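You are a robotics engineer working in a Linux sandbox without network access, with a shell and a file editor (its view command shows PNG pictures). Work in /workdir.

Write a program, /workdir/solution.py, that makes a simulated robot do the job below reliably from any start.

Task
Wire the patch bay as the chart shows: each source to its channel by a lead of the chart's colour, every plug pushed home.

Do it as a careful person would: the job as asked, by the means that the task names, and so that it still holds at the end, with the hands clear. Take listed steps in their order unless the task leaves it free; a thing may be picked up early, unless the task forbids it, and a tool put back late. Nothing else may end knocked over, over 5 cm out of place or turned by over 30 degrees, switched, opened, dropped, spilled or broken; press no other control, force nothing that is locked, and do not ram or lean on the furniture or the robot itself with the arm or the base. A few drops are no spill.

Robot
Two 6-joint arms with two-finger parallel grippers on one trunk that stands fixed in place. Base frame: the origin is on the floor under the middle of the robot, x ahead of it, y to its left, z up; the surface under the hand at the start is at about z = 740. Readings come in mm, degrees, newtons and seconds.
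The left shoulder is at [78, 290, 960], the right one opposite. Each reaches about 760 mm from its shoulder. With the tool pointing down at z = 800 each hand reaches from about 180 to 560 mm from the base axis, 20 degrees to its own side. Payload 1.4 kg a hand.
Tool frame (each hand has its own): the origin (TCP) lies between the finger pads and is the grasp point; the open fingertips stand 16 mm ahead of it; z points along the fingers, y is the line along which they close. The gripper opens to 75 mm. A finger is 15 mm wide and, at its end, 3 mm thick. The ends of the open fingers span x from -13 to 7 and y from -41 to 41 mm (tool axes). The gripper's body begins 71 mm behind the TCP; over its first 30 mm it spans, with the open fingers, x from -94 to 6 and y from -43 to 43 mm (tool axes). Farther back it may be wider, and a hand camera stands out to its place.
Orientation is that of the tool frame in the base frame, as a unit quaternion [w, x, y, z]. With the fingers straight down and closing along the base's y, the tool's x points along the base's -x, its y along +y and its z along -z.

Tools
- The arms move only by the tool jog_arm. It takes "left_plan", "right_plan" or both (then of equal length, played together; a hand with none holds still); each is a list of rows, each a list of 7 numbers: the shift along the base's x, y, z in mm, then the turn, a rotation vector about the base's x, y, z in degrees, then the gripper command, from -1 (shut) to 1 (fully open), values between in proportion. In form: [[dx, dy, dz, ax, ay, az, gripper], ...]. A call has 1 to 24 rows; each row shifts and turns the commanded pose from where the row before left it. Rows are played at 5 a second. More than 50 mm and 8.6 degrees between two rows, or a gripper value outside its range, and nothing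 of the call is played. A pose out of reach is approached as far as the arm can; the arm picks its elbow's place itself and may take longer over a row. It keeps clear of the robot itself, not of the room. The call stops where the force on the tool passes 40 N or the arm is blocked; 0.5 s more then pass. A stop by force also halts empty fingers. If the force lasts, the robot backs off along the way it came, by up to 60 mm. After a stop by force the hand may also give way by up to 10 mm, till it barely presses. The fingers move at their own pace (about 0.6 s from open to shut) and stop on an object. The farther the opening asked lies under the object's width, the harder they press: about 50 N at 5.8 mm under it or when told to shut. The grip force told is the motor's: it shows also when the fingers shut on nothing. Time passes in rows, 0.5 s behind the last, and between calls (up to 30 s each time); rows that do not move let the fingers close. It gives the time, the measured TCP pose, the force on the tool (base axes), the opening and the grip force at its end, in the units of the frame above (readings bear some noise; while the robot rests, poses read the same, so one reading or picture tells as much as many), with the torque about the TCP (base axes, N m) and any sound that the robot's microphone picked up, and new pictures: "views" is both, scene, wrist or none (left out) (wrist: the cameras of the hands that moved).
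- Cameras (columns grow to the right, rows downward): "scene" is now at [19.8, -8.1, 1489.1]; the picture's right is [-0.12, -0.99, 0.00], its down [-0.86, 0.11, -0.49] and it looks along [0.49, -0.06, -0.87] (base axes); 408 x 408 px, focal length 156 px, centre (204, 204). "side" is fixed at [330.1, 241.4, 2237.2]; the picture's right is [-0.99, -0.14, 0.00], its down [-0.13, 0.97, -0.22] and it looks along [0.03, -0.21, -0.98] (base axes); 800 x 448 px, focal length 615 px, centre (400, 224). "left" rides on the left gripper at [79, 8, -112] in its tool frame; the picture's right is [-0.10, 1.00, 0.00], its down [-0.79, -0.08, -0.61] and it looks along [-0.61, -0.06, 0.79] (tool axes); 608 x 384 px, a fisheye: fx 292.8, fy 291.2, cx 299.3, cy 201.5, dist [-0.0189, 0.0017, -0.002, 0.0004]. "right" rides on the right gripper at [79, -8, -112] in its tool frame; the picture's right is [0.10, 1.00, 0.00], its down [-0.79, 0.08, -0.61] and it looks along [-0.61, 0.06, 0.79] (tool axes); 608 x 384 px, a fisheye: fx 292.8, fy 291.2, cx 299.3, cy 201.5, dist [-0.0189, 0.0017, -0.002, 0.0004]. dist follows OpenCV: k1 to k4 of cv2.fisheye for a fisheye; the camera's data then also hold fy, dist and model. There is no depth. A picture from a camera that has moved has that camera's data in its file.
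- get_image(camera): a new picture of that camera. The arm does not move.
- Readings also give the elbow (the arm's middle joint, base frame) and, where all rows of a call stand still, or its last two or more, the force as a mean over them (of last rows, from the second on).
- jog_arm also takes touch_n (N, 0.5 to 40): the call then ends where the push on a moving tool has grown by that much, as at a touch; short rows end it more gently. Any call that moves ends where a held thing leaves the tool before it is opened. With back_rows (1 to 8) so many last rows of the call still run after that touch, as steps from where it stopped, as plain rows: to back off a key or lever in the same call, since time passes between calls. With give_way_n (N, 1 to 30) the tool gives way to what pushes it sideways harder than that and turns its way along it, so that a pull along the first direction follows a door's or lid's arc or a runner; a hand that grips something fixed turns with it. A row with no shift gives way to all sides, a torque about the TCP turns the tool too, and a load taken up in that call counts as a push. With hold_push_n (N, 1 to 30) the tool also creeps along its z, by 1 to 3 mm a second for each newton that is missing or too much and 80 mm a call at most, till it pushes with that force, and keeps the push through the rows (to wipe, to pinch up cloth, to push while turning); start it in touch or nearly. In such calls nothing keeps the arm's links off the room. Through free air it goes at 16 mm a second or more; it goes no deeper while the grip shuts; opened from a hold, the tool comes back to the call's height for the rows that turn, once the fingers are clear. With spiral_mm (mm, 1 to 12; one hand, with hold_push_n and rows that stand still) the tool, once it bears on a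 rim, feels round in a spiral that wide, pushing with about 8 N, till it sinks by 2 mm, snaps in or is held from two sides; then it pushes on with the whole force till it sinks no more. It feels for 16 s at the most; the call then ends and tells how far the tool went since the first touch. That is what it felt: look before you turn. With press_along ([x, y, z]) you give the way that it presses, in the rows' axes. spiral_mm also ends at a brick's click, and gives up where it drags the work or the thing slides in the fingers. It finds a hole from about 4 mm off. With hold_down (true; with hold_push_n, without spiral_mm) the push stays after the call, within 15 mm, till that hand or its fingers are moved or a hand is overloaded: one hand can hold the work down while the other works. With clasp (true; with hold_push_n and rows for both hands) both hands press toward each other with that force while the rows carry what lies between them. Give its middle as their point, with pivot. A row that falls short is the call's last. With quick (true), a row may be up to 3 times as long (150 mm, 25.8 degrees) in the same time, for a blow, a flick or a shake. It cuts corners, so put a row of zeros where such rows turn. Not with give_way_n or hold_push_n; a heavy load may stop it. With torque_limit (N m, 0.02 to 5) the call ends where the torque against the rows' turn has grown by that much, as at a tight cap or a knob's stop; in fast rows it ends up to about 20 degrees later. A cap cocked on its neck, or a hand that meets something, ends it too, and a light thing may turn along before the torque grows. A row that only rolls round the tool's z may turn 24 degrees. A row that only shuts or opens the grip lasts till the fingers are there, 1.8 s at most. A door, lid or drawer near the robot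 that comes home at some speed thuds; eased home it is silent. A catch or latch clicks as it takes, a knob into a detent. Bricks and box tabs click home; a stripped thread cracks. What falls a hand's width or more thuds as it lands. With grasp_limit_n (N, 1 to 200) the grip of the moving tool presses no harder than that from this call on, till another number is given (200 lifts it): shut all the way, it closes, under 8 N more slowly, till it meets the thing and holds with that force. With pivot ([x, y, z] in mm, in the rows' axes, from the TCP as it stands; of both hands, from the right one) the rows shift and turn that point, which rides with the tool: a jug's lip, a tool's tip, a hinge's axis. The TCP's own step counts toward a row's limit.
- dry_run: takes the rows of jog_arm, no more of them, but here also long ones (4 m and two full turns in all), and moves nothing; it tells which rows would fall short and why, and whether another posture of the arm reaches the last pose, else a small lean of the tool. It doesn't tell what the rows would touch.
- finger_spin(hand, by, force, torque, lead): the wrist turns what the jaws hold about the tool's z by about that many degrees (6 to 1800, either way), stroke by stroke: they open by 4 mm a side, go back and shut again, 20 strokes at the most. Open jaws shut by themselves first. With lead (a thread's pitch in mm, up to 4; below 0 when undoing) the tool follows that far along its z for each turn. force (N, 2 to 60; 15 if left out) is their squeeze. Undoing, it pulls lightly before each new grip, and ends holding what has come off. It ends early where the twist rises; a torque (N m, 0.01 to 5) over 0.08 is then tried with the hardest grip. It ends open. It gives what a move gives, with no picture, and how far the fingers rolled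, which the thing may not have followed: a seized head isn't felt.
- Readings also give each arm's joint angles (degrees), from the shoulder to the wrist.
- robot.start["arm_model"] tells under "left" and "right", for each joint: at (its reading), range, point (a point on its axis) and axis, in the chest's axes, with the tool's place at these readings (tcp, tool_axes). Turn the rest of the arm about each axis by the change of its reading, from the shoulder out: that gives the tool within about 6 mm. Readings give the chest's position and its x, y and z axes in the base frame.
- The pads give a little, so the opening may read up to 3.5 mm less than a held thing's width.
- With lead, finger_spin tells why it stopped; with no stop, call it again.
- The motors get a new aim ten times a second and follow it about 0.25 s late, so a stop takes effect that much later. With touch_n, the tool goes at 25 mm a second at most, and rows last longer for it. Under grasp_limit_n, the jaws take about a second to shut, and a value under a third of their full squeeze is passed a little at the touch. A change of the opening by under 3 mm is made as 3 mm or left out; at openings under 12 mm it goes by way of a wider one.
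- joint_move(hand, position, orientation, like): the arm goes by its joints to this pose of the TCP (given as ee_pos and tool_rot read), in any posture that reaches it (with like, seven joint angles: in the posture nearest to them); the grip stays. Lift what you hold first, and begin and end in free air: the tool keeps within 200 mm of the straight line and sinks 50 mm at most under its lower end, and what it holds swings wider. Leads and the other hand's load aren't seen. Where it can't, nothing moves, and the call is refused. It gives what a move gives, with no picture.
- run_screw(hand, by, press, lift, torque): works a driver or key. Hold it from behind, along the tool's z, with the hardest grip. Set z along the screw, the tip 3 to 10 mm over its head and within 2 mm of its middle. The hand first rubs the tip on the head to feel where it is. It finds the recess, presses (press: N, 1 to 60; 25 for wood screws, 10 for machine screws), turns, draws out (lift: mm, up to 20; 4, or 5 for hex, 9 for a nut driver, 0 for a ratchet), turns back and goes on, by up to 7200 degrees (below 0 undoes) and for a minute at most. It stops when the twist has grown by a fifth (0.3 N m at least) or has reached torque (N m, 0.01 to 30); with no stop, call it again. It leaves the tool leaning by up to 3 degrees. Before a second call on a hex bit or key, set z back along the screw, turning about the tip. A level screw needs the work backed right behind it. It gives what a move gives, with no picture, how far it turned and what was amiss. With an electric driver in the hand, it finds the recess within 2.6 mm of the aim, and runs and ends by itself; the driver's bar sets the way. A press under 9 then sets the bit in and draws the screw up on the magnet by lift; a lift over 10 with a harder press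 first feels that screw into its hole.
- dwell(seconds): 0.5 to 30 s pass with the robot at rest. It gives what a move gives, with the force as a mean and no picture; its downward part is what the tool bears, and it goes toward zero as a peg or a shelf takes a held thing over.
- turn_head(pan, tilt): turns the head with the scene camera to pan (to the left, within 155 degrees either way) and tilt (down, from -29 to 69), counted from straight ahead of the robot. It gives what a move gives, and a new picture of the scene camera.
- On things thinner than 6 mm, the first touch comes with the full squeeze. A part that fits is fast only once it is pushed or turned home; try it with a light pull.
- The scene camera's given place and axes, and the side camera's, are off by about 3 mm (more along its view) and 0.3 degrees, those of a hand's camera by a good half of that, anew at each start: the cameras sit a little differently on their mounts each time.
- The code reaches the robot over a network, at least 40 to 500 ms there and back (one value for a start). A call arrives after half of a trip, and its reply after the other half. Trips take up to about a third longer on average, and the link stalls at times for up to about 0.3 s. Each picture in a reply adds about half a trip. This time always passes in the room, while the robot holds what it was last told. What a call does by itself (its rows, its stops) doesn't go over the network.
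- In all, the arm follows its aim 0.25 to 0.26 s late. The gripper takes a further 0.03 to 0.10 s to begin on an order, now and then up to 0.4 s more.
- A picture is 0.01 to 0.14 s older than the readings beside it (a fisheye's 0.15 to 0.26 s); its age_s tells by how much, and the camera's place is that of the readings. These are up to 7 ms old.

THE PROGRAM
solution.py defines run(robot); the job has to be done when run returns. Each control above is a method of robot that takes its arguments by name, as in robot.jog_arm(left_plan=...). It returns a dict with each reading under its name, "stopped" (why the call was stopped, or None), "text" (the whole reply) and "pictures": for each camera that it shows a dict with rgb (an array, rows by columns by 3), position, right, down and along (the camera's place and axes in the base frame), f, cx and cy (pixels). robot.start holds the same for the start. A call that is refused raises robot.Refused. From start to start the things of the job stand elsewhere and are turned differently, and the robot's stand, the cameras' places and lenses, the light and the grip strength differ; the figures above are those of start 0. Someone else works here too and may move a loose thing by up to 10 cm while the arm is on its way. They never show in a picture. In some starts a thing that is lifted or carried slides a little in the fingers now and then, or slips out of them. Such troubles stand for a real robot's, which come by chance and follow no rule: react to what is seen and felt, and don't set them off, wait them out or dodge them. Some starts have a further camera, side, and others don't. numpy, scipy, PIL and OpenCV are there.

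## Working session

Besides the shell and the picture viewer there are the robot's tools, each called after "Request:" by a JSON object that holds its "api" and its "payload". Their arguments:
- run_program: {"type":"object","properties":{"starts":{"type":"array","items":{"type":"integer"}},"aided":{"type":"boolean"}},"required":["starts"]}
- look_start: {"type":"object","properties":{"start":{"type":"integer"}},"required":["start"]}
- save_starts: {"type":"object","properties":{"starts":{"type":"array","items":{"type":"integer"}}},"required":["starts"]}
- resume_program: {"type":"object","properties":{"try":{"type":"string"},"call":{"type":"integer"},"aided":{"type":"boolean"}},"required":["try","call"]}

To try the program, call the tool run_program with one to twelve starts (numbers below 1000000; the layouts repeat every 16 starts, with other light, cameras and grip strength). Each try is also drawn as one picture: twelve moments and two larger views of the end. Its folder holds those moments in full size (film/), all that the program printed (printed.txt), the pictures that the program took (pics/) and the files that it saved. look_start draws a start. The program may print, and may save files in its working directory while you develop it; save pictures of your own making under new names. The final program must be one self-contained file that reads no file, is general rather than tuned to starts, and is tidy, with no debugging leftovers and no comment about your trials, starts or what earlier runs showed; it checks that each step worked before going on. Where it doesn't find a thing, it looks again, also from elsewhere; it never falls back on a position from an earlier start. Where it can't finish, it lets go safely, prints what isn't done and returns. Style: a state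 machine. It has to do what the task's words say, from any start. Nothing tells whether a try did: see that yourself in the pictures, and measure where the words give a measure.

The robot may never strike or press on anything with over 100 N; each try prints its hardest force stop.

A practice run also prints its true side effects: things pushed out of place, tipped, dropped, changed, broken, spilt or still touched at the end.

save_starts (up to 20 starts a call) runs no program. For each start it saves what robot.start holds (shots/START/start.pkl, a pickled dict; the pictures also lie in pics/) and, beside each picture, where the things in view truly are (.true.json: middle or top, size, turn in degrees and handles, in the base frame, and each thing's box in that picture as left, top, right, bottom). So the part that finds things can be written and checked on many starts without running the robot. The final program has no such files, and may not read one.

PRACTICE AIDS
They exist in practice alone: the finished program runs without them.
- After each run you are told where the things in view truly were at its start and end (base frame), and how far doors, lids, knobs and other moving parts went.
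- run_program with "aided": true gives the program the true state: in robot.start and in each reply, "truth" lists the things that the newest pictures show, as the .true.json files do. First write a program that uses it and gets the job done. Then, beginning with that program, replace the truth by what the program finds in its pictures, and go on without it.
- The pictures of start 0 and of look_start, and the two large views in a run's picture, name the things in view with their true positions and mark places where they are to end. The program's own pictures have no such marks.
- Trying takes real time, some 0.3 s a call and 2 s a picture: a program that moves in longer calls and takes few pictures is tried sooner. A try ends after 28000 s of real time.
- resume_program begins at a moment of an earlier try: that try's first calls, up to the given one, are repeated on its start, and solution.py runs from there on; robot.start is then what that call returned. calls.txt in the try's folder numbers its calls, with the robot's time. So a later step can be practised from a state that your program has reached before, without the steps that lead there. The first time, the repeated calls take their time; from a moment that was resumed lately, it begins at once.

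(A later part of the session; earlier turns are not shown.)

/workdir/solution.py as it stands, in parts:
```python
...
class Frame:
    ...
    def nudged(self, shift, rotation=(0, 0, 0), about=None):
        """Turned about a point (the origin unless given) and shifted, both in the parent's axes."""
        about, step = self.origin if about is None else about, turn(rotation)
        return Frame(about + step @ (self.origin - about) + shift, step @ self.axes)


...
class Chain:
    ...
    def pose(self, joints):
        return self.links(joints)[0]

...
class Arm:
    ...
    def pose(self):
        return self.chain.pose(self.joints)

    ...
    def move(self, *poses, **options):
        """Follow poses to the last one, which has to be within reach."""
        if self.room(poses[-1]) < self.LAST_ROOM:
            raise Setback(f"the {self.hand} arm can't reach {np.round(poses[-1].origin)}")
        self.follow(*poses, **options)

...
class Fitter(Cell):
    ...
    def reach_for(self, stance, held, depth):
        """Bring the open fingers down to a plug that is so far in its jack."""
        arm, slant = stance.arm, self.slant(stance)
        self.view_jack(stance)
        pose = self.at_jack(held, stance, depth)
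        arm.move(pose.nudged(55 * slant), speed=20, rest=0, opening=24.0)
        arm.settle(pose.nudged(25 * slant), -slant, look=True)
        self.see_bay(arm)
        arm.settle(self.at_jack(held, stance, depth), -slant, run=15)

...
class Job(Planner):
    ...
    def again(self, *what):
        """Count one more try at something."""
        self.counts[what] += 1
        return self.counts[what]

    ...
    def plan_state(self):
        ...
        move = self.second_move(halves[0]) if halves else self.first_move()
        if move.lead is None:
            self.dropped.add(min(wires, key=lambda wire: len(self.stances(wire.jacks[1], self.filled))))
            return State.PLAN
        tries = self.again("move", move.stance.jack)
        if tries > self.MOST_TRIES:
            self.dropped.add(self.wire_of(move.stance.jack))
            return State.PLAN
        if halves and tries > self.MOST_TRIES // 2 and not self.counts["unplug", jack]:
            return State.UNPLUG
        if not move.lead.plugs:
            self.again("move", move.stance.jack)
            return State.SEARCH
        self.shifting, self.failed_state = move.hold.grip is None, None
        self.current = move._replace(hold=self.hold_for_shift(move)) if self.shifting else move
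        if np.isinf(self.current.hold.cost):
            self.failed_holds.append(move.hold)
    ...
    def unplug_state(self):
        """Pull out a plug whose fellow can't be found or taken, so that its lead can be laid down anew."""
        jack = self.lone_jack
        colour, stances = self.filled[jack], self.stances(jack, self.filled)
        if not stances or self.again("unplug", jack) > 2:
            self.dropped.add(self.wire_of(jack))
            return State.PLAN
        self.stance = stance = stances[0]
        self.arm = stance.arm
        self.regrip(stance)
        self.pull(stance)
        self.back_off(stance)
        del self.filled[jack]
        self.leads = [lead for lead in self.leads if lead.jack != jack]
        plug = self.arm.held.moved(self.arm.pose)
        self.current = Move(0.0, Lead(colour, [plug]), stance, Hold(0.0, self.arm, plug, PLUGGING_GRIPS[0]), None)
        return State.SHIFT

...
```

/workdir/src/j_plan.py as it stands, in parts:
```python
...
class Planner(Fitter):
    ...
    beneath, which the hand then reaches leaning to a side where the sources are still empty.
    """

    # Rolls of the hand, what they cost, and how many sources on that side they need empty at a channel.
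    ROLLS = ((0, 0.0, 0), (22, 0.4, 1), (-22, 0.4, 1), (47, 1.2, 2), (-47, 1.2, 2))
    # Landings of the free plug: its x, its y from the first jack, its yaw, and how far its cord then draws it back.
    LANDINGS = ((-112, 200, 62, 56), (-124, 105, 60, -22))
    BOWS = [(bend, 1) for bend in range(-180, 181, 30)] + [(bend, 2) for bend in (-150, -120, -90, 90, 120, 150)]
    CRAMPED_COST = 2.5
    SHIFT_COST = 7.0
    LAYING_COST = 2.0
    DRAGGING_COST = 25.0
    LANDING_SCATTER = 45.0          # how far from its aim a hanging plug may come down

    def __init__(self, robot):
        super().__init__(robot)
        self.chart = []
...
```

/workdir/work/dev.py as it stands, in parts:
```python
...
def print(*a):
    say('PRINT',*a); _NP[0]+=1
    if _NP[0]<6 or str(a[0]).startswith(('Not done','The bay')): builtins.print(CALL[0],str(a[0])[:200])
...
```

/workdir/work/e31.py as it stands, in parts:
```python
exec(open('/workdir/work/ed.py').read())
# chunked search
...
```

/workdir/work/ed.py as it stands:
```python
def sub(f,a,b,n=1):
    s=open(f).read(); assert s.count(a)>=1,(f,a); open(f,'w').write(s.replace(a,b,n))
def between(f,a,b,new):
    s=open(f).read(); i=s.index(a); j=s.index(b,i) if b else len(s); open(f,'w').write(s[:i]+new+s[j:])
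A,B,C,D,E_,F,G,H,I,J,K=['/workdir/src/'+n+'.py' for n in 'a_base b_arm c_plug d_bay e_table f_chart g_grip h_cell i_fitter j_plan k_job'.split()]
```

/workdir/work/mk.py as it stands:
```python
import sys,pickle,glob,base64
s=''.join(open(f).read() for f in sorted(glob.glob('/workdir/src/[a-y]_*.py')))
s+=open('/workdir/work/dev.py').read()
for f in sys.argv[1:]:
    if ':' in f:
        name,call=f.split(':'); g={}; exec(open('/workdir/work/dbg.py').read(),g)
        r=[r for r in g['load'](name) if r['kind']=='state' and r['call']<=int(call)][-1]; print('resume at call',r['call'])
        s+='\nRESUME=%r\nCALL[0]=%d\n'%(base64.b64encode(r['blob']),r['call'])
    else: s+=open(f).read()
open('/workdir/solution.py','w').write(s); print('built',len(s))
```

```bash
cd /workdir && cat > work/t99.py <<'E'
import sys,re,glob
for run in sys.argv[1:]:
  for d in sorted(glob.glob('/workdir/runs/%s_*'%run)):
    cur=None; seq=[]
    def flush():
        if any(s in('SHOVE','REGRIP') for s in seq): print(d[-12:],cur,' '.join(seq))
    for l in open(d+'/out.txt'):
        m=re.match(r'\[(\d+) (\d+)s\] (\S+) ?(.*)',l)
        if not m: continue
        c,t,k,r=m.groups()
        if k=='MOVE' or r=='inspect_state': flush(); cur=c+' '+r.split()[0]; seq=[]; st=r
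        elif k=='STATE':
            st=r
            if r in('shove_state','regrip_state'): seq.append(r[:-6].upper())
        elif k=='TIP' and st=='seat_state': seq.append('%.0f'%float(r.split('[')[1].split()[0]))
        elif k=='DEPTH' and st!='inspect_state': seq.append('D'+('-' if 'None' in r else '%.1f'%float(r.split()[1])))
        elif k=='PRINT': seq.append('!F' if 'force' in r else '!left' if 'left the' in r else '!')
    flush()
E
python3 work/t99.py 028 029 030
```

```text
028_start640 230 L7r+47 24 28 !F D26.0 SHOVE D29.3 D30.4
028_start641 93 L7r+0 21 26 29 28 D27.7 D28.4 SHOVE D30.0
028_start643 193 U2l+0 !F D10.4 SHOVE ! D30.7
028_start643 447 L7r+47 25 28 !F D25.4 SHOVE !left D29.9
028_start646 399 L6r+0 22 23 25 25 28 D25.4 D26.4 SHOVE D29.3
028_start646 765 inspect_state D28.7 SHOVE D27.1 D29.9
028_start647 414 L7r+47 25 !F D25.4 SHOVE D28.3 D30.2
028_start647 609 L1l+0 18 23 28 27 D23.3 D22.3 SHOVE D32.7
028_start647 877 L2l-47 14 15 16 17 16 D10.8 ! D10.2 SHOVE D31.7 D30.4
028_start647 946 U1l+0 23 28 30 36 D28.8 ! D28.9 SHOVE !left ! D30.6
028_start649 229 L4r-47 ! D17.7 SHOVE D31.1 D29.8
028_start651 155 L6l-47 23 28 32 !F D28.6 SHOVE D32.6 D31.0
028_start651 355 U5r+0 !left D13.0 SHOVE D29.3
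028_start651 733 L2l-47 22 24 29 29 D27.0 D26.4 SHOVE D31.2 D30.0
028_start652 235 L6l-47 27 !F D25.2 SHOVE D32.5 D31.2
028_start652 520 L4l-47 23 24 !F D22.1 SHOVE !left D30.5
028_start653 326 L7r-47 26 !F D27.5 SHOVE D30.8 D30.6
028_start653 695 L1l+0 19 25 27 27 29 D25.7 D25.9 SHOVE D31.1
028_start654 89 L7r+0 20 21 23 22 26 D23.7 D24.1 SHOVE D28.3 D29.7
028_start654 186 L6l-47 23 29 !F D28.1 SHOVE !F D31.0
028_start654 536 U8r+0 21 25 28 31 29 D27.2 D28.4 SHOVE !left D30.2
030_start802 158 L4r-47 22 !F D23.9 SHOVE D32.1 D30.8
030_start802 718 L2l-47 25 31 34 D29.2 D27.7 SHOVE D31.4 D30.2
030_start803 193 L1l+0 25 29 33 D28.0 D28.0 SHOVE D30.3
030_start803 308 L5r+47 25 26 !F D25.9 SHOVE D28.5 D30.0
030_start803 498 L7r+47 28 30 !F D28.6 SHOVE D29.0 D29.8
030_start803 594 L2l-47 18 22 !F D24.8 SHOVE D31.9 D30.8
030_start804 157 L5l-47 23 28 31 31 D29.4 D28.0 SHOVE !F D27.5 REGRIP ! D27.8 SHOVE !left D27.7 REGRIP !F D27.8 SHOVE !F D27.6 REGRIP ! D28.1
030_start804 637 U9r+0 21 22 24 24 25 D23.3 D24.4 SHOVE D29.7
030_start806 160 L5r+47 21 26 !F D23.8 SHOVE D28.4 D30.6
030_start806 282 L6r+0 20 22 23 22 24 D22.9 D23.7 SHOVE D27.6 D28.7 REGRIP 31 34 D29.3
030_start806 483 L7r+47 23 32 32 D29.5 D30.8 !left D29.2 SHOVE D28.2 D30.4
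030_start806 828 inspect_state D28.8 SHOVE D29.4 D30.8
030_start807 157 L5l-47 25 28 31 32 D29.7 D28.1 SHOVE !left D28.3 REGRIP !F D28.5 SHOVE D31.5 D30.3
030_start807 429 L7r+47 24 30 31 D27.9 D28.9 SHOVE !left D30.0
030_start808 501 L8r+0 20 20 25 27 26 D24.8 D25.4 SHOVE D29.8
030_start810 88 L4r+47 19 26 !F D26.2 SHOVE D29.2 D30.3
030_start810 252 L7r+47 21 28 !F D27.8 SHOVE D28.8 D30.2
030_start814 86 L7r+0 20 23 25 24 26 D24.2 D24.6 SHOVE D24.1 D24.2 REGRIP 26 30 32 34 D29.9
030_start814 405 L4r-47 24 !F D25.4 SHOVE D30.4 D30.1
```

```bash
cd /workdir && cat > work/e32.py <<'E'
exec(open('/workdir/work/ed.py').read())
sub(J,'CRAMPED_COST = 2.5','CRAMPED_COST = 3.5')
sub(K,'''tries > self.MOST_TRIES // 2 and not self.counts["unplug", jack]:''','''tries > self.MOST_TRIES // 2 and self.counts["unplug", jack] < 2:''')
sub(K,'''        if not stances or self.again("unplug", jack) > 2:''','''        if not stances or self.again("unplug", jack) > 3:''')
sub(I,'''arm.move(pose.nudged(55 * slant), speed=20, rest=0, opening=24.0)''','''arm.move(pose.nudged(55 * slant), speed=20, rest=0, opening=18.0 if stance.tight else 24.0)''')
E
python3 work/e32.py && python3 work/mk.py && python3 -c "import ast;ast.parse(open('/workdir/solution.py').read())" && python3 -m pyflakes solution.py 2>/dev/null | head; cp -r src work/src_v31
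```

```text
built 133994
```

Request:
{"api": "run_program", "payload": {"starts": [960,961,962,964,965,966,967,969,971,972,973,975]}}

```text
start 960: the program ran to its end; ended at 2065 s after 792 calls; force stops 0; side effects: none; picture: runs/031_start960/film.png
truly, at the start (base frame, mm): red patch lead middle [504.0, 341.0, 743.0]; red patch plug middle [540.0, 240.0, 747.0], turned 129.0 degrees; red patch plug middle [501.0, 234.0, 747.0], turned 144.0 degrees; red patch lead middle [337.0, -376.0, 743.0]; red patch plug middle [332.0, -269.0, 747.0], turned 132.0 degrees; red patch plug middle [293.0, -278.0, 747.0], turned 159.0 degrees; red patch lead middle [636.0, -511.0, 743.0]; red patch plug middle [659.0, -406.0, 747.0], turned 117.0 degrees; red patch plug middle [619.0, -405.0, 747.0], turned 144.0 degrees; blue patch lead middle [338.0, 303.0, 743.0]; blue patch plug middle [335.0, 196.0, 747.0], turned 0.0 degrees; blue patch plug middle [296.0, 205.0, 747.0], turned 110.0 degrees; blue patch lead middle [541.0, -472.0, 743.0]; blue patch plug middle [562.0, -367.0, 747.0], turned 15.0 degrees; blue patch plug middle [522.0, -366.0, 747.0], turned 108.0 degrees; blue patch lead middle [392.0, -82.0, 743.0]
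truly, at the end (base frame, mm): red patch lead middle [389.0, 74.0, 777.0]; red patch plug middle [491.0, 93.0, 810.0], turned 89.0 degrees; red patch plug middle [489.0, 49.0, 774.0], turned 88.0 degrees; red patch lead middle [387.0, 47.0, 778.0]; red patch plug middle [488.0, 5.0, 810.0], turned -90.0 degrees; red patch plug middle [491.0, 93.0, 774.0], turned -92.0 degrees; red patch lead middle [394.0, 16.0, 777.0]; red patch plug middle [489.0, 49.0, 810.0], turned 88.0 degrees; red patch plug middle [486.0, -39.0, 774.0], turned 87.0 degrees; blue patch lead middle [391.0, -81.0, 781.0]; blue patch plug middle [483.0, -127.0, 774.0], turned 87.0 degrees; blue patch plug middle [486.0, -39.0, 810.0], turned -96.0 degrees; blue patch lead middle [388.0, -163.0, 781.0]; blue patch plug middle [483.0, -127.0, 810.0], turned 86.0 degrees; blue patch plug middle [480.0, -214.0, 774.0], turned -92.0 degrees; blue patch lead middle [401.0, -51.0, 766.0]
735 PICK: the yellow plug sits badly in the fingers
792 The bay is wired as the chart shows.

start 961: the program ran to its end; ended at 2297 s after 844 calls; force stops 0; side effects: none; picture: runs/031_start961/film.png
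truly, at the start (base frame, mm): red patch lead middle [426.0, 184.0, 743.0]; red patch plug middle [405.0, 87.0, 747.0], turned 150.0 degrees; red patch plug middle [366.0, 94.0, 747.0], turned -6.0 degrees; red patch lead middle [319.0, -396.0, 743.0]; red patch plug middle [284.0, -295.0, 747.0], turned 157.0 degrees; red patch plug middle [249.0, -315.0, 747.0], turned 135.0 degrees; red patch lead middle [571.0, -467.0, 743.0]; red patch plug middle [617.0, -370.0, 747.0], turned 112.0 degrees; red patch plug middle [578.0, -360.0, 747.0], turned 90.0 degrees; blue patch lead middle [303.0, 188.0, 743.0]; blue patch plug middle [282.0, 83.0, 747.0], turned -10.0 degrees; blue patch plug middle [245.0, 98.0, 747.0], turned 100.0 degrees; blue patch lead middle [503.0, -485.0, 743.0]; blue patch plug middle [499.0, -378.0, 747.0], turned 35.0 degrees; blue patch plug middle [460.0, -387.0, 747.0], turned 90.0 degrees; blue patch lead middle [395.0, -260.0, 743.0]
truly, at the end (base frame, mm): red patch lead middle [362.0, 19.0, 770.0]; red patch plug middle [460.0, 46.0, 810.0], turned 91.0 degrees; red patch plug middle [456.0, -42.0, 774.0], turned 88.0 degrees; red patch lead middle [361.0, 71.0, 770.0]; red patch plug middle [460.0, 46.0, 774.0], turned -92.0 degrees; red patch plug middle [461.0, 90.0, 810.0], turned -94.0 degrees; red patch lead middle [360.0, 43.0, 771.0]; red patch plug middle [458.0, 2.0, 810.0], turned 79.0 degrees; red patch plug middle [461.0, 90.0, 774.0], turned -92.0 degrees; blue patch lead middle [354.0, -82.0, 775.0]; blue patch plug middle [456.0, -42.0, 810.0], turned 89.0 degrees; blue patch plug middle [453.0, -130.0, 774.0], turned 88.0 degrees; blue patch lead middle [362.0, -43.0, 779.0]; blue patch plug middle [458.0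, 2.0, 774.0], turned 87.0 degrees; blue patch plug middle [455.0, -86.0, 810.0], turned -91.0 degrees; blue patch lead middle [352.0, -170.0, 771.0]
145 ENTER: the plug didn't find channel 7
193 ENTER: the plug didn't find channel 7
488 SEAT: the right arm: stopped in row 17 (right hand): the arm was blocked; the commanded pose is now the measured one
844 The bay is wired as the chart shows.

start 962: the program ran to its end; ended at 2141 s after 777 calls; force stops 1, the hardest at 51 N; side effects: none; picture: runs/031_start962/film.png
truly, at the start (base frame, mm): red patch lead middle [484.0, 257.0, 746.0]; red patch plug middle [518.0, 157.0, 747.0], turned -157.0 degrees; red patch plug middle [483.0, 156.0, 748.0], turned -163.0 degrees; red patch lead middle [344.0, -415.0, 743.0]; red patch plug middle [332.0, -308.0, 747.0], turned 178.0 degrees; red patch plug middle [295.0, -323.0, 747.0], turned 30.0 degrees; red patch lead middle [675.0, -512.0, 743.0]; red patch plug middle [644.0, -409.0, 747.0], turned 147.0 degrees; red patch plug middle [608.0, -428.0, 747.0], turned 173.0 degrees; blue patch lead middle [327.0, 243.0, 743.0]; blue patch plug middle [340.0, 137.0, 747.0], turned 94.0 degrees; blue patch plug middle [300.0, 139.0, 747.0], turned 142.0 degrees; blue patch lead middle [512.0, -564.0, 743.0]; blue patch plug middle [534.0, -460.0, 747.0], turned 14.0 degrees; blue patch plug middle [494.0, -459.0, 747.0], turned 108.0 degrees; blue patch lead middle [310.0, -149.0, 743.0]
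truly, at the end (base frame, mm): red patch lead middle [390.0, 57.0, 784.0]; red patch plug middle [493.0, 51.0, 810.0], turned 75.0 degrees; red patch plug middle [483.0, 9.0, 774.0], turned -103.0 degrees; red patch lead middle [379.0, -8.0, 770.0]; red patch plug middle [463.0, -77.0, 774.0], turned -103.0 degrees; red patch plug middle [483.0, 8.0, 810.0], turned -100.0 degrees; red patch lead middle [384.0, 26.0, 774.0]; red patch plug middle [473.0, -34.0, 810.0], turned 76.0 degrees; red patch plug middle [493.0, 51.0, 774.0], turned -103.0 degrees; blue patch lead middle [369.0, -58.0, 782.0]; blue patch plug middle [453.0, -120.0, 810.0], turned 79.0 degrees; blue patch plug middle [473.0, -35.0, 774.0], turned -103.0 degrees; blue patch lead middle [341.0, -181.0, 783.0]; blue patch plug middle [443.0, -163.0, 810.0], turned 76.0 degrees; blue patch plug middle [423.0, -248.0, 774.0], turned -101.0 degrees; blue patch lead middle [355.0, -94.0, 777.0]
162 PICK: the fingers didn't close on the plug alone
684 PICK: the fingers didn't close on the plug alone
701 PICK: the fingers didn't close on the plug alone
737 UNPLUG: the right arm: stopped in row 7 (right hand): the held thing left the tool; the commanded pose is now the measured one
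777 Not done: channel 9 lacks its yellow plug

start 964: the program ran to its end; ended at 2493 s after 951 calls; force stops 1, the hardest at 40 N; side effects: none; picture: runs/031_start964/film.png
truly, at the start (base frame, mm): red patch lead middle [423.0, 119.0, 743.0]; red patch plug middle [427.0, 12.0, 747.0], turned 67.0 degrees; red patch plug middle [387.0, 19.0, 747.0], turned 137.0 degrees; red patch lead middle [302.0, -432.0, 743.0]; red patch plug middle [322.0, -327.0, 747.0], turned 119.0 degrees; red patch plug middle [282.0, -327.0, 747.0], turned 145.0 degrees; red patch lead middle [574.0, -537.0, 743.0]; red patch plug middle [627.0, -444.0, 747.0], turned 104.0 degrees; blue patch lead middle [320.0, 231.0, 743.0]; blue patch plug middle [360.0, 132.0, 747.0], turned 23.0 degrees; blue patch plug middle [321.0, 124.0, 747.0], turned 133.0 degrees; blue patch lead middle [518.0, -530.0, 743.0]; blue patch plug middle [545.0, -427.0, 747.0], turned 10.0 degrees; blue patch plug middle [506.0, -424.0, 747.0], turned 108.0 degrees; blue patch lead middle [407.0, -241.0, 743.0]; blue patch plug middle [387.0, -136.0, 747.0], turned 37.0 degrees
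truly, at the end (base frame, mm): red patch lead middle [409.0, -51.0, 773.0]; red patch plug middle [508.0, -9.0, 810.0], turned 92.0 degrees; red patch plug middle [509.0, -97.0, 774.0], turned -91.0 degrees; red patch lead middle [408.0, -17.0, 773.0]; red patch plug middle [509.0, -53.0, 810.0], turned -88.0 degrees; red patch plug middle [508.0, 35.0, 774.0], turned -89.0 degrees; red patch lead middle [431.0, 25.0, 776.0]; red patch plug middle [507.0, -9.0, 774.0], turned -89.0 degrees; red patch plug middle [508.0, 35.0, 810.0], turned -90.0 degrees; blue patch lead middle [416.0, -142.0, 779.0]; blue patch plug middle [510.0, -185.0, 774.0], turned 90.0 degrees; blue patch plug middle [509.0, -97.0, 810.0], turned -93.0 degrees; blue patch lead middle [410.0, -225.0, 777.0]; blue patch plug middle [511.0, -273.0, 774.0], turned 88.0 degrees; blue patch plug middle [510.0, -185.0, 810.0], turned 91.0 degrees; blue patch lead middle [416.0, -115.0, 766.0]
145 SHOVE: the left arm: stopped in row 7 (left hand): the force on the tool passed its limit at 40 N (the readings are from after the stop); the commanded pose is now the measured one
160 REGRIP: the yellow plug doesn't show between the fingers
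176 SHOVE: the left arm: stopped in row 2 (left hand): the held thing left the tool; the commanded pose is now the measured one
193 PICK: the yellow plug isn't where it was
246 SHOVE: the fingers slid off the plug in source 7
951 The bay is wired as the chart shows.

start 965: the program ran to its end; ended at 1925 s after 737 calls; force stops 0; side effects: none; picture: runs/031_start965/film.png
truly, at the start (base frame, mm): red patch lead middle [510.0, 418.0, 743.0]; red patch plug middle [538.0, 315.0, 747.0], turned 124.0 degrees; red patch plug middle [498.0, 312.0, 747.0], turned 141.0 degrees; red patch lead middle [291.0, -333.0, 743.0]; red patch plug middle [333.0, -234.0, 747.0], turned 106.0 degrees; red patch plug middle [294.0, -226.0, 747.0], turned 133.0 degrees; red patch lead middle [663.0, -409.0, 743.0]; red patch plug middle [657.0, -302.0, 747.0], turned 133.0 degrees; red patch plug middle [618.0, -312.0, 747.0], turned 160.0 degrees; blue patch lead middle [343.0, 351.0, 743.0]; blue patch plug middle [356.0, 245.0, 747.0], turned 8.0 degrees; blue patch plug middle [316.0, 247.0, 747.0], turned 118.0 degrees; blue patch lead middle [539.0, -402.0, 743.0]; blue patch plug middle [560.0, -297.0, 747.0], turned 15.0 degrees; blue patch plug middle [520.0, -297.0, 747.0], turned 108.0 degrees; blue patch lead middle [395.0, -113.0, 743.0]
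truly, at the end (base frame, mm): red patch lead middle [364.0, 111.0, 787.0]; red patch plug middle [465.0, 90.0, 810.0], turned 98.0 degrees; red patch plug middle [453.0, 176.0, 774.0], turned 98.0 degrees; red patch lead middle [370.0, 73.0, 780.0]; red patch plug middle [459.0, 133.0, 810.0], turned 96.0 degrees; red patch plug middle [470.0, 46.0, 774.0], turned 97.0 degrees; red patch lead middle [361.0, 124.0, 782.0]; red patch plug middle [459.0, 133.0, 774.0], turned 97.0 degrees; red patch plug middle [453.0, 177.0, 810.0], turned 97.0 degrees; blue patch lead middle [375.0, 34.0, 788.0]; blue patch plug middle [476.0, 2.0, 810.0], turned 98.0 degrees; blue patch plug middle [465.0, 89.0, 774.0], turned -82.0 degrees; blue patch lead middle [394.0, -93.0, 781.0]; blue patch plug middle [482.0, -42.0, 810.0], turned 98.0 degrees; blue patch plug middle [494.0, -128.0, 774.0], turned -81.0 degrees; blue patch lead middle [382.0, 10.0, 767.0]
737 The bay is wired as the chart shows.

start 966: the program ran to its end; ended at 2626 s after 889 calls; force stops 2, the hardest at 44 N; side effects: none; picture: runs/031_start966/film.png
truly, at the start (base frame, mm): red patch lead middle [575.0, 193.0, 743.0]; red patch plug middle [555.0, 88.0, 747.0], turned 128.0 degrees; red patch lead middle [440.0, -463.0, 743.0]; red patch plug middle [433.0, -354.0, 747.0], turned 34.0 degrees; red patch plug middle [395.0, -368.0, 747.0], turned -175.0 degrees; red patch lead middle [634.0, -578.0, 745.0]; red patch plug middle [704.0, -497.0, 747.0], turned 148.0 degrees; red patch plug middle [684.0, -486.0, 747.0], turned 142.0 degrees; blue patch lead middle [381.0, 142.0, 743.0]; blue patch plug middle [412.0, 40.0, 747.0], turned 18.0 degrees; blue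 patch plug middle [372.0, 35.0, 747.0], turned 128.0 degrees; blue patch lead middle [578.0, -607.0, 745.0]; blue patch plug middle [593.0, -505.0, 747.0], turned 5.0 degrees; blue patch plug middle [559.0, -499.0, 747.0], turned 1.0 degrees; blue patch lead middle [457.0, -175.0, 743.0]; blue patch plug middle [459.0, -68.0, 747.0], turned 25.0 degrees
truly, at the end (base frame, mm): red patch lead middle [400.0, -62.0, 778.0]; red patch plug middle [497.0, -24.0, 810.0], turned 106.0 degrees; red patch plug middle [505.0, -67.0, 774.0], turned 100.0 degrees; red patch lead middle [405.0, -86.0, 775.0]; red patch plug middle [512.0, -110.0, 810.0], turned -79.0 degrees; red patch plug middle [497.0, -24.0, 774.0], turned -80.0 degrees; red patch lead middle [419.0, -121.0, 776.0]; red patch plug middle [504.0, -67.0, 810.0], turned 97.0 degrees; red patch plug middle [519.0, -154.0, 774.0], turned -80.0 degrees; blue patch lead middle [428.0, -176.0, 776.0]; blue patch plug middle [527.0, -197.0, 810.0], turned 120.0 degrees; blue patch plug middle [512.0, -111.0, 774.0], turned -81.0 degrees; blue patch lead middle [443.0, -296.0, 775.0]; blue patch plug middle [549.0, -327.0, 774.0], turned -80.0 degrees; blue patch plug middle [535.0, -241.0, 810.0], turned 100.0 degrees; blue patch lead middle [427.0, -210.0, 775.0]
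303 SEAT: the right arm: stopped in row 12 (right hand): the force on the tool passed its limit at 40 N (the readings are from after the stop); the commanded pose is now the measured one
332 SHOVE: the left arm: stopped in row 13 (right hand): the held thing left the tool; the commanded pose is now the measured one
830 PICK: the yellow plug sits badly in the fingers
889 The bay is wired as the chart shows.

start 967: the program ran to its end; ended at 1962 s after 756 calls; force stops 1, the hardest at 40 N; side effects: none; picture: runs/031_start967/film.png
truly, at the start (base frame, mm): red patch lead middle [544.0, 390.0, 744.0]; red patch plug middle [551.0, 282.0, 747.0], turned 53.0 degrees; red patch plug middle [518.0, 291.0, 747.0], turned -122.0 degrees; red patch lead middle [339.0, -335.0, 743.0]; red patch plug middle [374.0, -233.0, 747.0], turned 111.0 degrees; red patch plug middle [334.0, -228.0, 747.0], turned 137.0 degrees; red patch lead middle [672.0, -411.0, 743.0]; red patch plug middle [639.0, -309.0, 747.0], turned 148.0 degrees; red patch plug middle [604.0, -328.0, 747.0], turned 174.0 degrees; blue patch lead middle [269.0, 282.0, 743.0]; blue patch plug middle [333.0, 196.0, 747.0], turned -156.0 degrees; blue patch plug middle [297.0, 178.0, 747.0], turned -156.0 degrees; blue patch lead middle [535.0, -460.0, 743.0]; blue patch plug middle [554.0, -354.0, 747.0], turned 16.0 degrees; blue patch plug middle [514.0, -355.0, 747.0], turned 109.0 degrees; blue patch lead middle [347.0, -54.0, 743.0]
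truly, at the end (base frame, mm): red patch lead middle [381.0, 120.0, 796.0]; red patch plug middle [482.0, 91.0, 774.0], turned -94.0 degrees; red patch plug middle [485.0, 135.0, 810.0], turned -93.0 degrees; red patch lead middle [387.0, 54.0, 770.0]; red patch plug middle [482.0, 91.0, 810.0], turned 85.0 degrees; red patch plug middle [475.0, 3.0, 774.0], turned 86.0 degrees; red patch lead middle [401.0, 77.0, 784.0]; red patch plug middle [479.0, 47.0, 810.0], turned 106.0 degrees; red patch plug middle [485.0, 135.0, 774.0], turned -94.0 degrees; blue patch lead middle [381.0, 5.0, 780.0]; blue patch plug middle [472.0, -40.0, 810.0], turned 86.0 degrees; blue patch plug middle [479.0, 47.0, 774.0], turned 87.0 degrees; blue patch lead middle [371.0, -118.0, 782.0]; blue patch plug middle [469.0, -84.0, 810.0], turned 84.0 degrees; blue patch plug middle [463.0, -172.0, 774.0], turned -94.0 degrees; blue patch lead middle [382.0, -15.0, 765.0]
340 SEAT: the right arm: stopped in row 8 (right hand): the force on the tool passed its limit at 40 N (the readings are from after the stop); the commanded pose is now the measured one
756 The bay is wired as the chart shows.

start 969: the program ran to its end; ended at 2060 s after 748 calls; force stops 1, the hardest at 40 N; side effects: none; picture: runs/031_start969/film.png
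truly, at the start (base frame, mm): red patch lead middle [531.0, 194.0, 743.0]; red patch plug middle [549.0, 89.0, 747.0], turned 118.0 degrees; red patch plug middle [509.0, 90.0, 747.0], turned 135.0 degrees; red patch lead middle [335.0, -464.0, 743.0]; red patch plug middle [332.0, -357.0, 747.0], turned 136.0 degrees; red patch plug middle [293.0, -365.0, 747.0], turned 144.0 degrees; red patch lead middle [641.0, -578.0, 743.0]; red patch plug middle [663.0, -473.0, 747.0], turned 118.0 degrees; red patch plug middle [623.0, -473.0, 747.0], turned 144.0 degrees; blue patch lead middle [417.0, 72.0, 743.0]; blue patch plug middle [412.0, -35.0, 747.0], turned -2.0 degrees; blue patch plug middle [373.0, -25.0, 747.0], turned 108.0 degrees; blue patch lead middle [527.0, -617.0, 743.0]; blue patch plug middle [564.0, -517.0, 747.0], turned 6.0 degrees; blue patch plug middle [524.0, -510.0, 747.0], turned 99.0 degrees; blue patch lead middle [375.0, -305.0, 743.0]
truly, at the end (base frame, mm): red patch lead middle [384.0, -47.0, 776.0]; red patch plug middle [483.0, -16.0, 810.0], turned 96.0 degrees; red patch plug middle [487.0, -60.0, 774.0], turned 95.0 degrees; red patch lead middle [391.0, -112.0, 773.0]; red patch plug middle [495.0, -148.0, 774.0], turned -85.0 degrees; red patch plug middle [487.0, -60.0, 810.0], turned -83.0 degrees; red patch lead middle [392.0, -73.0, 776.0]; red patch plug middle [483.0, -17.0, 774.0], turned 95.0 degrees; red patch plug middle [491.0, -104.0, 810.0], turned 93.0 degrees; blue patch lead middle [404.0, -165.0, 773.0]; blue patch plug middle [499.0, -191.0, 810.0], turned 99.0 degrees; blue patch plug middle [491.0, -104.0, 774.0], turned 100.0 degrees; blue patch lead middle [413.0, -283.0, 780.0]; blue patch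 plug middle [503.0, -236.0, 810.0], turned 94.0 degrees; blue patch plug middle [511.0, -323.0, 774.0], turned -77.0 degrees; blue patch lead middle [399.0, -196.0, 773.0]
364 SEAT: the right arm: stopped in row 8 (right hand): the force on the tool passed its limit at 40 N (the readings are from after the stop); the commanded pose is now the measured one
692 SEAT: the right arm: stopped in row 17 (right hand): the arm was blocked; the commanded pose is now the measured one
748 The bay is wired as the chart shows.

start 971: the program ran to its end; ended at 2320 s after 868 calls; force stops 2, the hardest at 54 N; side effects: none; picture: runs/031_start971/film.png
truly, at the start (base frame, mm): red patch lead middle [541.0, 205.0, 743.0]; red patch plug middle [551.0, 99.0, 747.0], turned 115.0 degrees; red patch plug middle [511.0, 102.0, 747.0], turned 131.0 degrees; red patch lead middle [293.0, -464.0, 743.0]; red patch plug middle [354.0, -376.0, 747.0], turned 95.0 degrees; red patch plug middle [317.0, -360.0, 747.0], turned 121.0 degrees; red patch lead middle [681.0, -596.0, 743.0]; red patch plug middle [686.0, -489.0, 747.0], turned 127.0 degrees; red patch plug middle [647.0, -494.0, 747.0], turned 154.0 degrees; blue patch lead middle [382.0, 93.0, 747.0]; blue patch plug middle [384.0, -15.0, 747.0], turned 169.0 degrees; blue patch plug middle [345.0, -8.0, 747.0], turned 169.0 degrees; blue patch lead middle [549.0, -599.0, 743.0]; blue patch plug middle [566.0, -493.0, 747.0], turned 17.0 degrees; blue patch plug middle [526.0, -494.0, 747.0], turned 111.0 degrees; blue patch lead middle [395.0, -231.0, 743.0]
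truly, at the end (base frame, mm): red patch lead middle [369.0, -33.0, 777.0]; red patch plug middle [471.0, -15.0, 810.0], turned 89.0 degrees; red patch plug middle [470.0, -59.0, 774.0], turned 88.0 degrees; red patch lead middle [366.0, -102.0, 781.0]; red patch plug middle [466.0, -147.0, 774.0], turned -92.0 degrees; red patch plug middle [470.0, -59.0, 810.0], turned -91.0 degrees; red patch lead middle [368.0, -58.0, 780.0]; red patch plug middle [471.0, -15.0, 774.0], turned 89.0 degrees; red patch plug middle [468.0, -103.0, 810.0], turned 91.0 degrees; blue patch lead middle [376.0, -154.0, 776.0]; blue patch plug middle [468.0, -103.0, 774.0], turned -94.0 degrees; blue patch plug middle [465.0, -191.0, 810.0], turned -93.0 degrees; blue patch lead middle [367.0, -269.0, 780.0]; blue patch plug middle [462.0, -235.0, 810.0], turned 88.0 degrees; blue patch plug middle [459.0, -322.0, 774.0], turned 86.0 degrees; blue patch lead middle [366.0, -194.0, 772.0]
156 PICK: the right arm: stopped in row 1 (right hand): the force on the tool passed its limit at 54 N (the readings are from after the stop); the commanded pose is now the measured one
324 SEAT: the right arm: stopped in row 8 (right hand): the force on the tool passed its limit at 40 N (the readings are from after the stop); the commanded pose is now the measured one
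647 PICK: the fingers didn't close on the plug alone
868 The bay is wired as the chart shows.

start 972: the program ran to its end; ended at 2126 s after 811 calls; force stops 0; side effects: none; picture: runs/031_start972/film.png
truly, at the start (base frame, mm): red patch lead middle [510.0, 365.0, 743.0]; red patch plug middle [539.0, 262.0, 747.0], turned 124.0 degrees; red patch plug middle [499.0, 259.0, 747.0], turned 141.0 degrees; red patch lead middle [393.0, -408.0, 743.0]; red patch plug middle [388.0, -301.0, 747.0], turned 150.0 degrees; red patch plug middle [349.0, -310.0, 747.0], turned 162.0 degrees; red patch lead middle [610.0, -446.0, 743.0]; red patch plug middle [623.0, -339.0, 747.0], turned 123.0 degrees; red patch plug middle [583.0, -342.0, 747.0], turned 149.0 degrees; blue patch lead middle [339.0, 335.0, 743.0]; blue patch plug middle [369.0, 232.0, 747.0], turned 18.0 degrees; blue patch plug middle [329.0, 228.0, 747.0], turned 127.0 degrees; blue patch lead middle [516.0, -431.0, 743.0]; blue patch plug middle [541.0, -327.0, 747.0], turned 13.0 degrees; blue patch plug middle [501.0, -325.0, 747.0], turned 106.0 degrees; blue patch lead middle [366.0, -78.0, 743.0]
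truly, at the end (base frame, mm): red patch lead middle [391.0, 124.0, 776.0]; red patch plug middle [493.0, 145.0, 810.0], turned 82.0 degrees; red patch plug middle [485.0, 102.0, 774.0], turned 80.0 degrees; red patch lead middle [393.0, 128.0, 784.0]; red patch plug middle [493.0, 145.0, 774.0], turned -99.0 degrees; red patch plug middle [478.0, 59.0, 810.0], turned -101.0 degrees; red patch lead middle [389.0, 86.0, 787.0]; red patch plug middle [485.0, 102.0, 810.0], turned 78.0 degrees; red patch plug middle [470.0, 16.0, 774.0], turned -100.0 degrees; blue patch lead middle [364.0, -8.0, 773.0]; blue patch plug middle [470.0, 15.0, 810.0], turned 83.0 degrees; blue patch plug middle [454.0, -71.0, 774.0], turned 80.0 degrees; blue patch lead middle [369.0, 29.0, 777.0]; blue patch plug middle [462.0, -28.0, 810.0], turned -98.0 degrees; blue patch plug middle [477.0, 59.0, 774.0], turned -100.0 degrees; blue patch lead middle [348.0, -93.0, 774.0]
535 SHOVE: the right arm: stopped in row 7 (left hand): the held thing left the tool; the commanded pose is now the measured one
811 The bay is wired as the chart shows.

start 973: the program ran to its end; ended at 2034 s after 800 calls; force stops 0; side effects: none; picture: runs/031_start973/film.png
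truly, at the start (base frame, mm): red patch lead middle [540.0, 349.0, 743.0]; red patch plug middle [544.0, 243.0, 747.0], turned 111.0 degrees; red patch plug middle [504.0, 249.0, 747.0], turned 127.0 degrees; red patch lead middle [375.0, -298.0, 743.0]; red patch plug middle [372.0, -190.0, 747.0], turned 93.0 degrees; red patch plug middle [334.0, -199.0, 747.0], turned -171.0 degrees; red patch lead middle [667.0, -450.0, 743.0]; red patch plug middle [694.0, -346.0, 747.0], turned 115.0 degrees; red patch plug middle [654.0, -344.0, 747.0], turned 141.0 degrees; blue patch lead middle [315.0, 367.0, 744.0]; blue patch plug middle [333.0, 261.0, 747.0], turned -85.0 degrees; blue patch plug middle [292.0, 262.0, 747.0], turned 146.0 degrees; blue patch lead middle [560.0, -457.0, 743.0]; blue patch plug middle [569.0, -350.0, 747.0], turned 21.0 degrees; blue patch plug middle [529.0, -354.0, 747.0], turned 115.0 degrees; blue patch lead middle [308.0, -139.0, 743.0]
truly, at the end (base frame, mm): red patch lead middle [362.0, 113.0, 771.0]; red patch plug middle [460.0, 142.0, 810.0], turned 88.0 degrees; red patch plug middle [457.0, 98.0, 774.0], turned 87.0 degrees; red patch lead middle [358.0, 57.0, 773.0]; red patch plug middle [457.0, 98.0, 810.0], turned 87.0 degrees; red patch plug middle [452.0, 10.0, 774.0], turned 87.0 degrees; red patch lead middle [362.0, 102.0, 782.0]; red patch plug middle [454.0, 55.0, 810.0], turned 87.0 degrees; red patch plug middle [460.0, 142.0, 774.0], turned 87.0 degrees; blue patch lead middle [359.0, 12.0, 783.0]; blue patch plug middle [454.0, 54.0, 774.0], turned -93.0 degrees; blue patch plug middle [449.0, -33.0, 810.0], turned -94.0 degrees; blue patch lead middle [352.0, -109.0, 777.0]; blue patch plug middle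 [446.0, -78.0, 810.0], turned 85.0 degrees; blue patch plug middle [441.0, -165.0, 774.0], turned 85.0 degrees; blue patch lead middle [355.0, -14.0, 768.0]
64 PICK: the yellow plug sits badly in the fingers
800 The bay is wired as the chart shows.

start 975: the program ran to its end; ended at 2026 s after 757 calls; force stops 0; side effects: none; picture: runs/031_start975/film.png
truly, at the start (base frame, mm): red patch lead middle [403.0, 229.0, 743.0]; red patch plug middle [449.0, 132.0, 747.0], turned 135.0 degrees; red patch plug middle [410.0, 122.0, 747.0], turned 150.0 degrees; red patch lead middle [325.0, -327.0, 743.0]; red patch plug middle [355.0, -224.0, 747.0], turned 114.0 degrees; red patch plug middle [315.0, -221.0, 747.0], turned 140.0 degrees; red patch lead middle [673.0, -441.0, 743.0]; red patch plug middle [714.0, -342.0, 747.0], turned 107.0 degrees; red patch plug middle [675.0, -334.0, 747.0], turned 134.0 degrees; blue patch lead middle [328.0, 347.0, 743.0]; blue patch plug middle [360.0, 245.0, 747.0], turned 19.0 degrees; blue patch plug middle [321.0, 240.0, 747.0], turned 129.0 degrees; blue patch lead middle [515.0, -455.0, 743.0]; blue patch plug middle [538.0, -350.0, 747.0], turned 14.0 degrees; blue patch plug middle [498.0, -349.0, 747.0], turned 107.0 degrees; blue patch lead middle [409.0, -93.0, 743.0]
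truly, at the end (base frame, mm): red patch lead middle [392.0, 91.0, 766.0]; red patch plug middle [487.0, 121.0, 810.0], turned 101.0 degrees; red patch plug middle [489.0, 77.0, 774.0], turned -87.0 degrees; red patch lead middle [398.0, 34.0, 775.0]; red patch plug middle [489.0, 77.0, 810.0], turned 84.0 degrees; red patch plug middle [494.0, -10.0, 774.0], turned -87.0 degrees; red patch lead middle [394.0, 76.0, 783.0]; red patch plug middle [487.0, 121.0, 774.0], turned -88.0 degrees; red patch plug middle [492.0, 34.0, 810.0], turned -70.0 degrees; blue patch lead middle [395.0, -55.0, 776.0]; blue patch plug middle [494.0, -11.0, 810.0], turned -131.0 degrees; blue patch plug middle [499.0, -98.0, 774.0], turned -87.0 degrees; blue patch lead middle [407.0, -142.0, 778.0]; blue patch plug middle [499.0, -99.0, 810.0], turned 93.0 degrees; blue patch plug middle [504.0, -186.0, 774.0], turned -87.0 degrees; blue patch lead middle [395.0, -19.0, 771.0]
537 SHOVE: the left arm: stopped in row 6 (right hand): the held thing left the tool; the commanded pose is now the measured one
757 The bay is wired as the chart shows.
```

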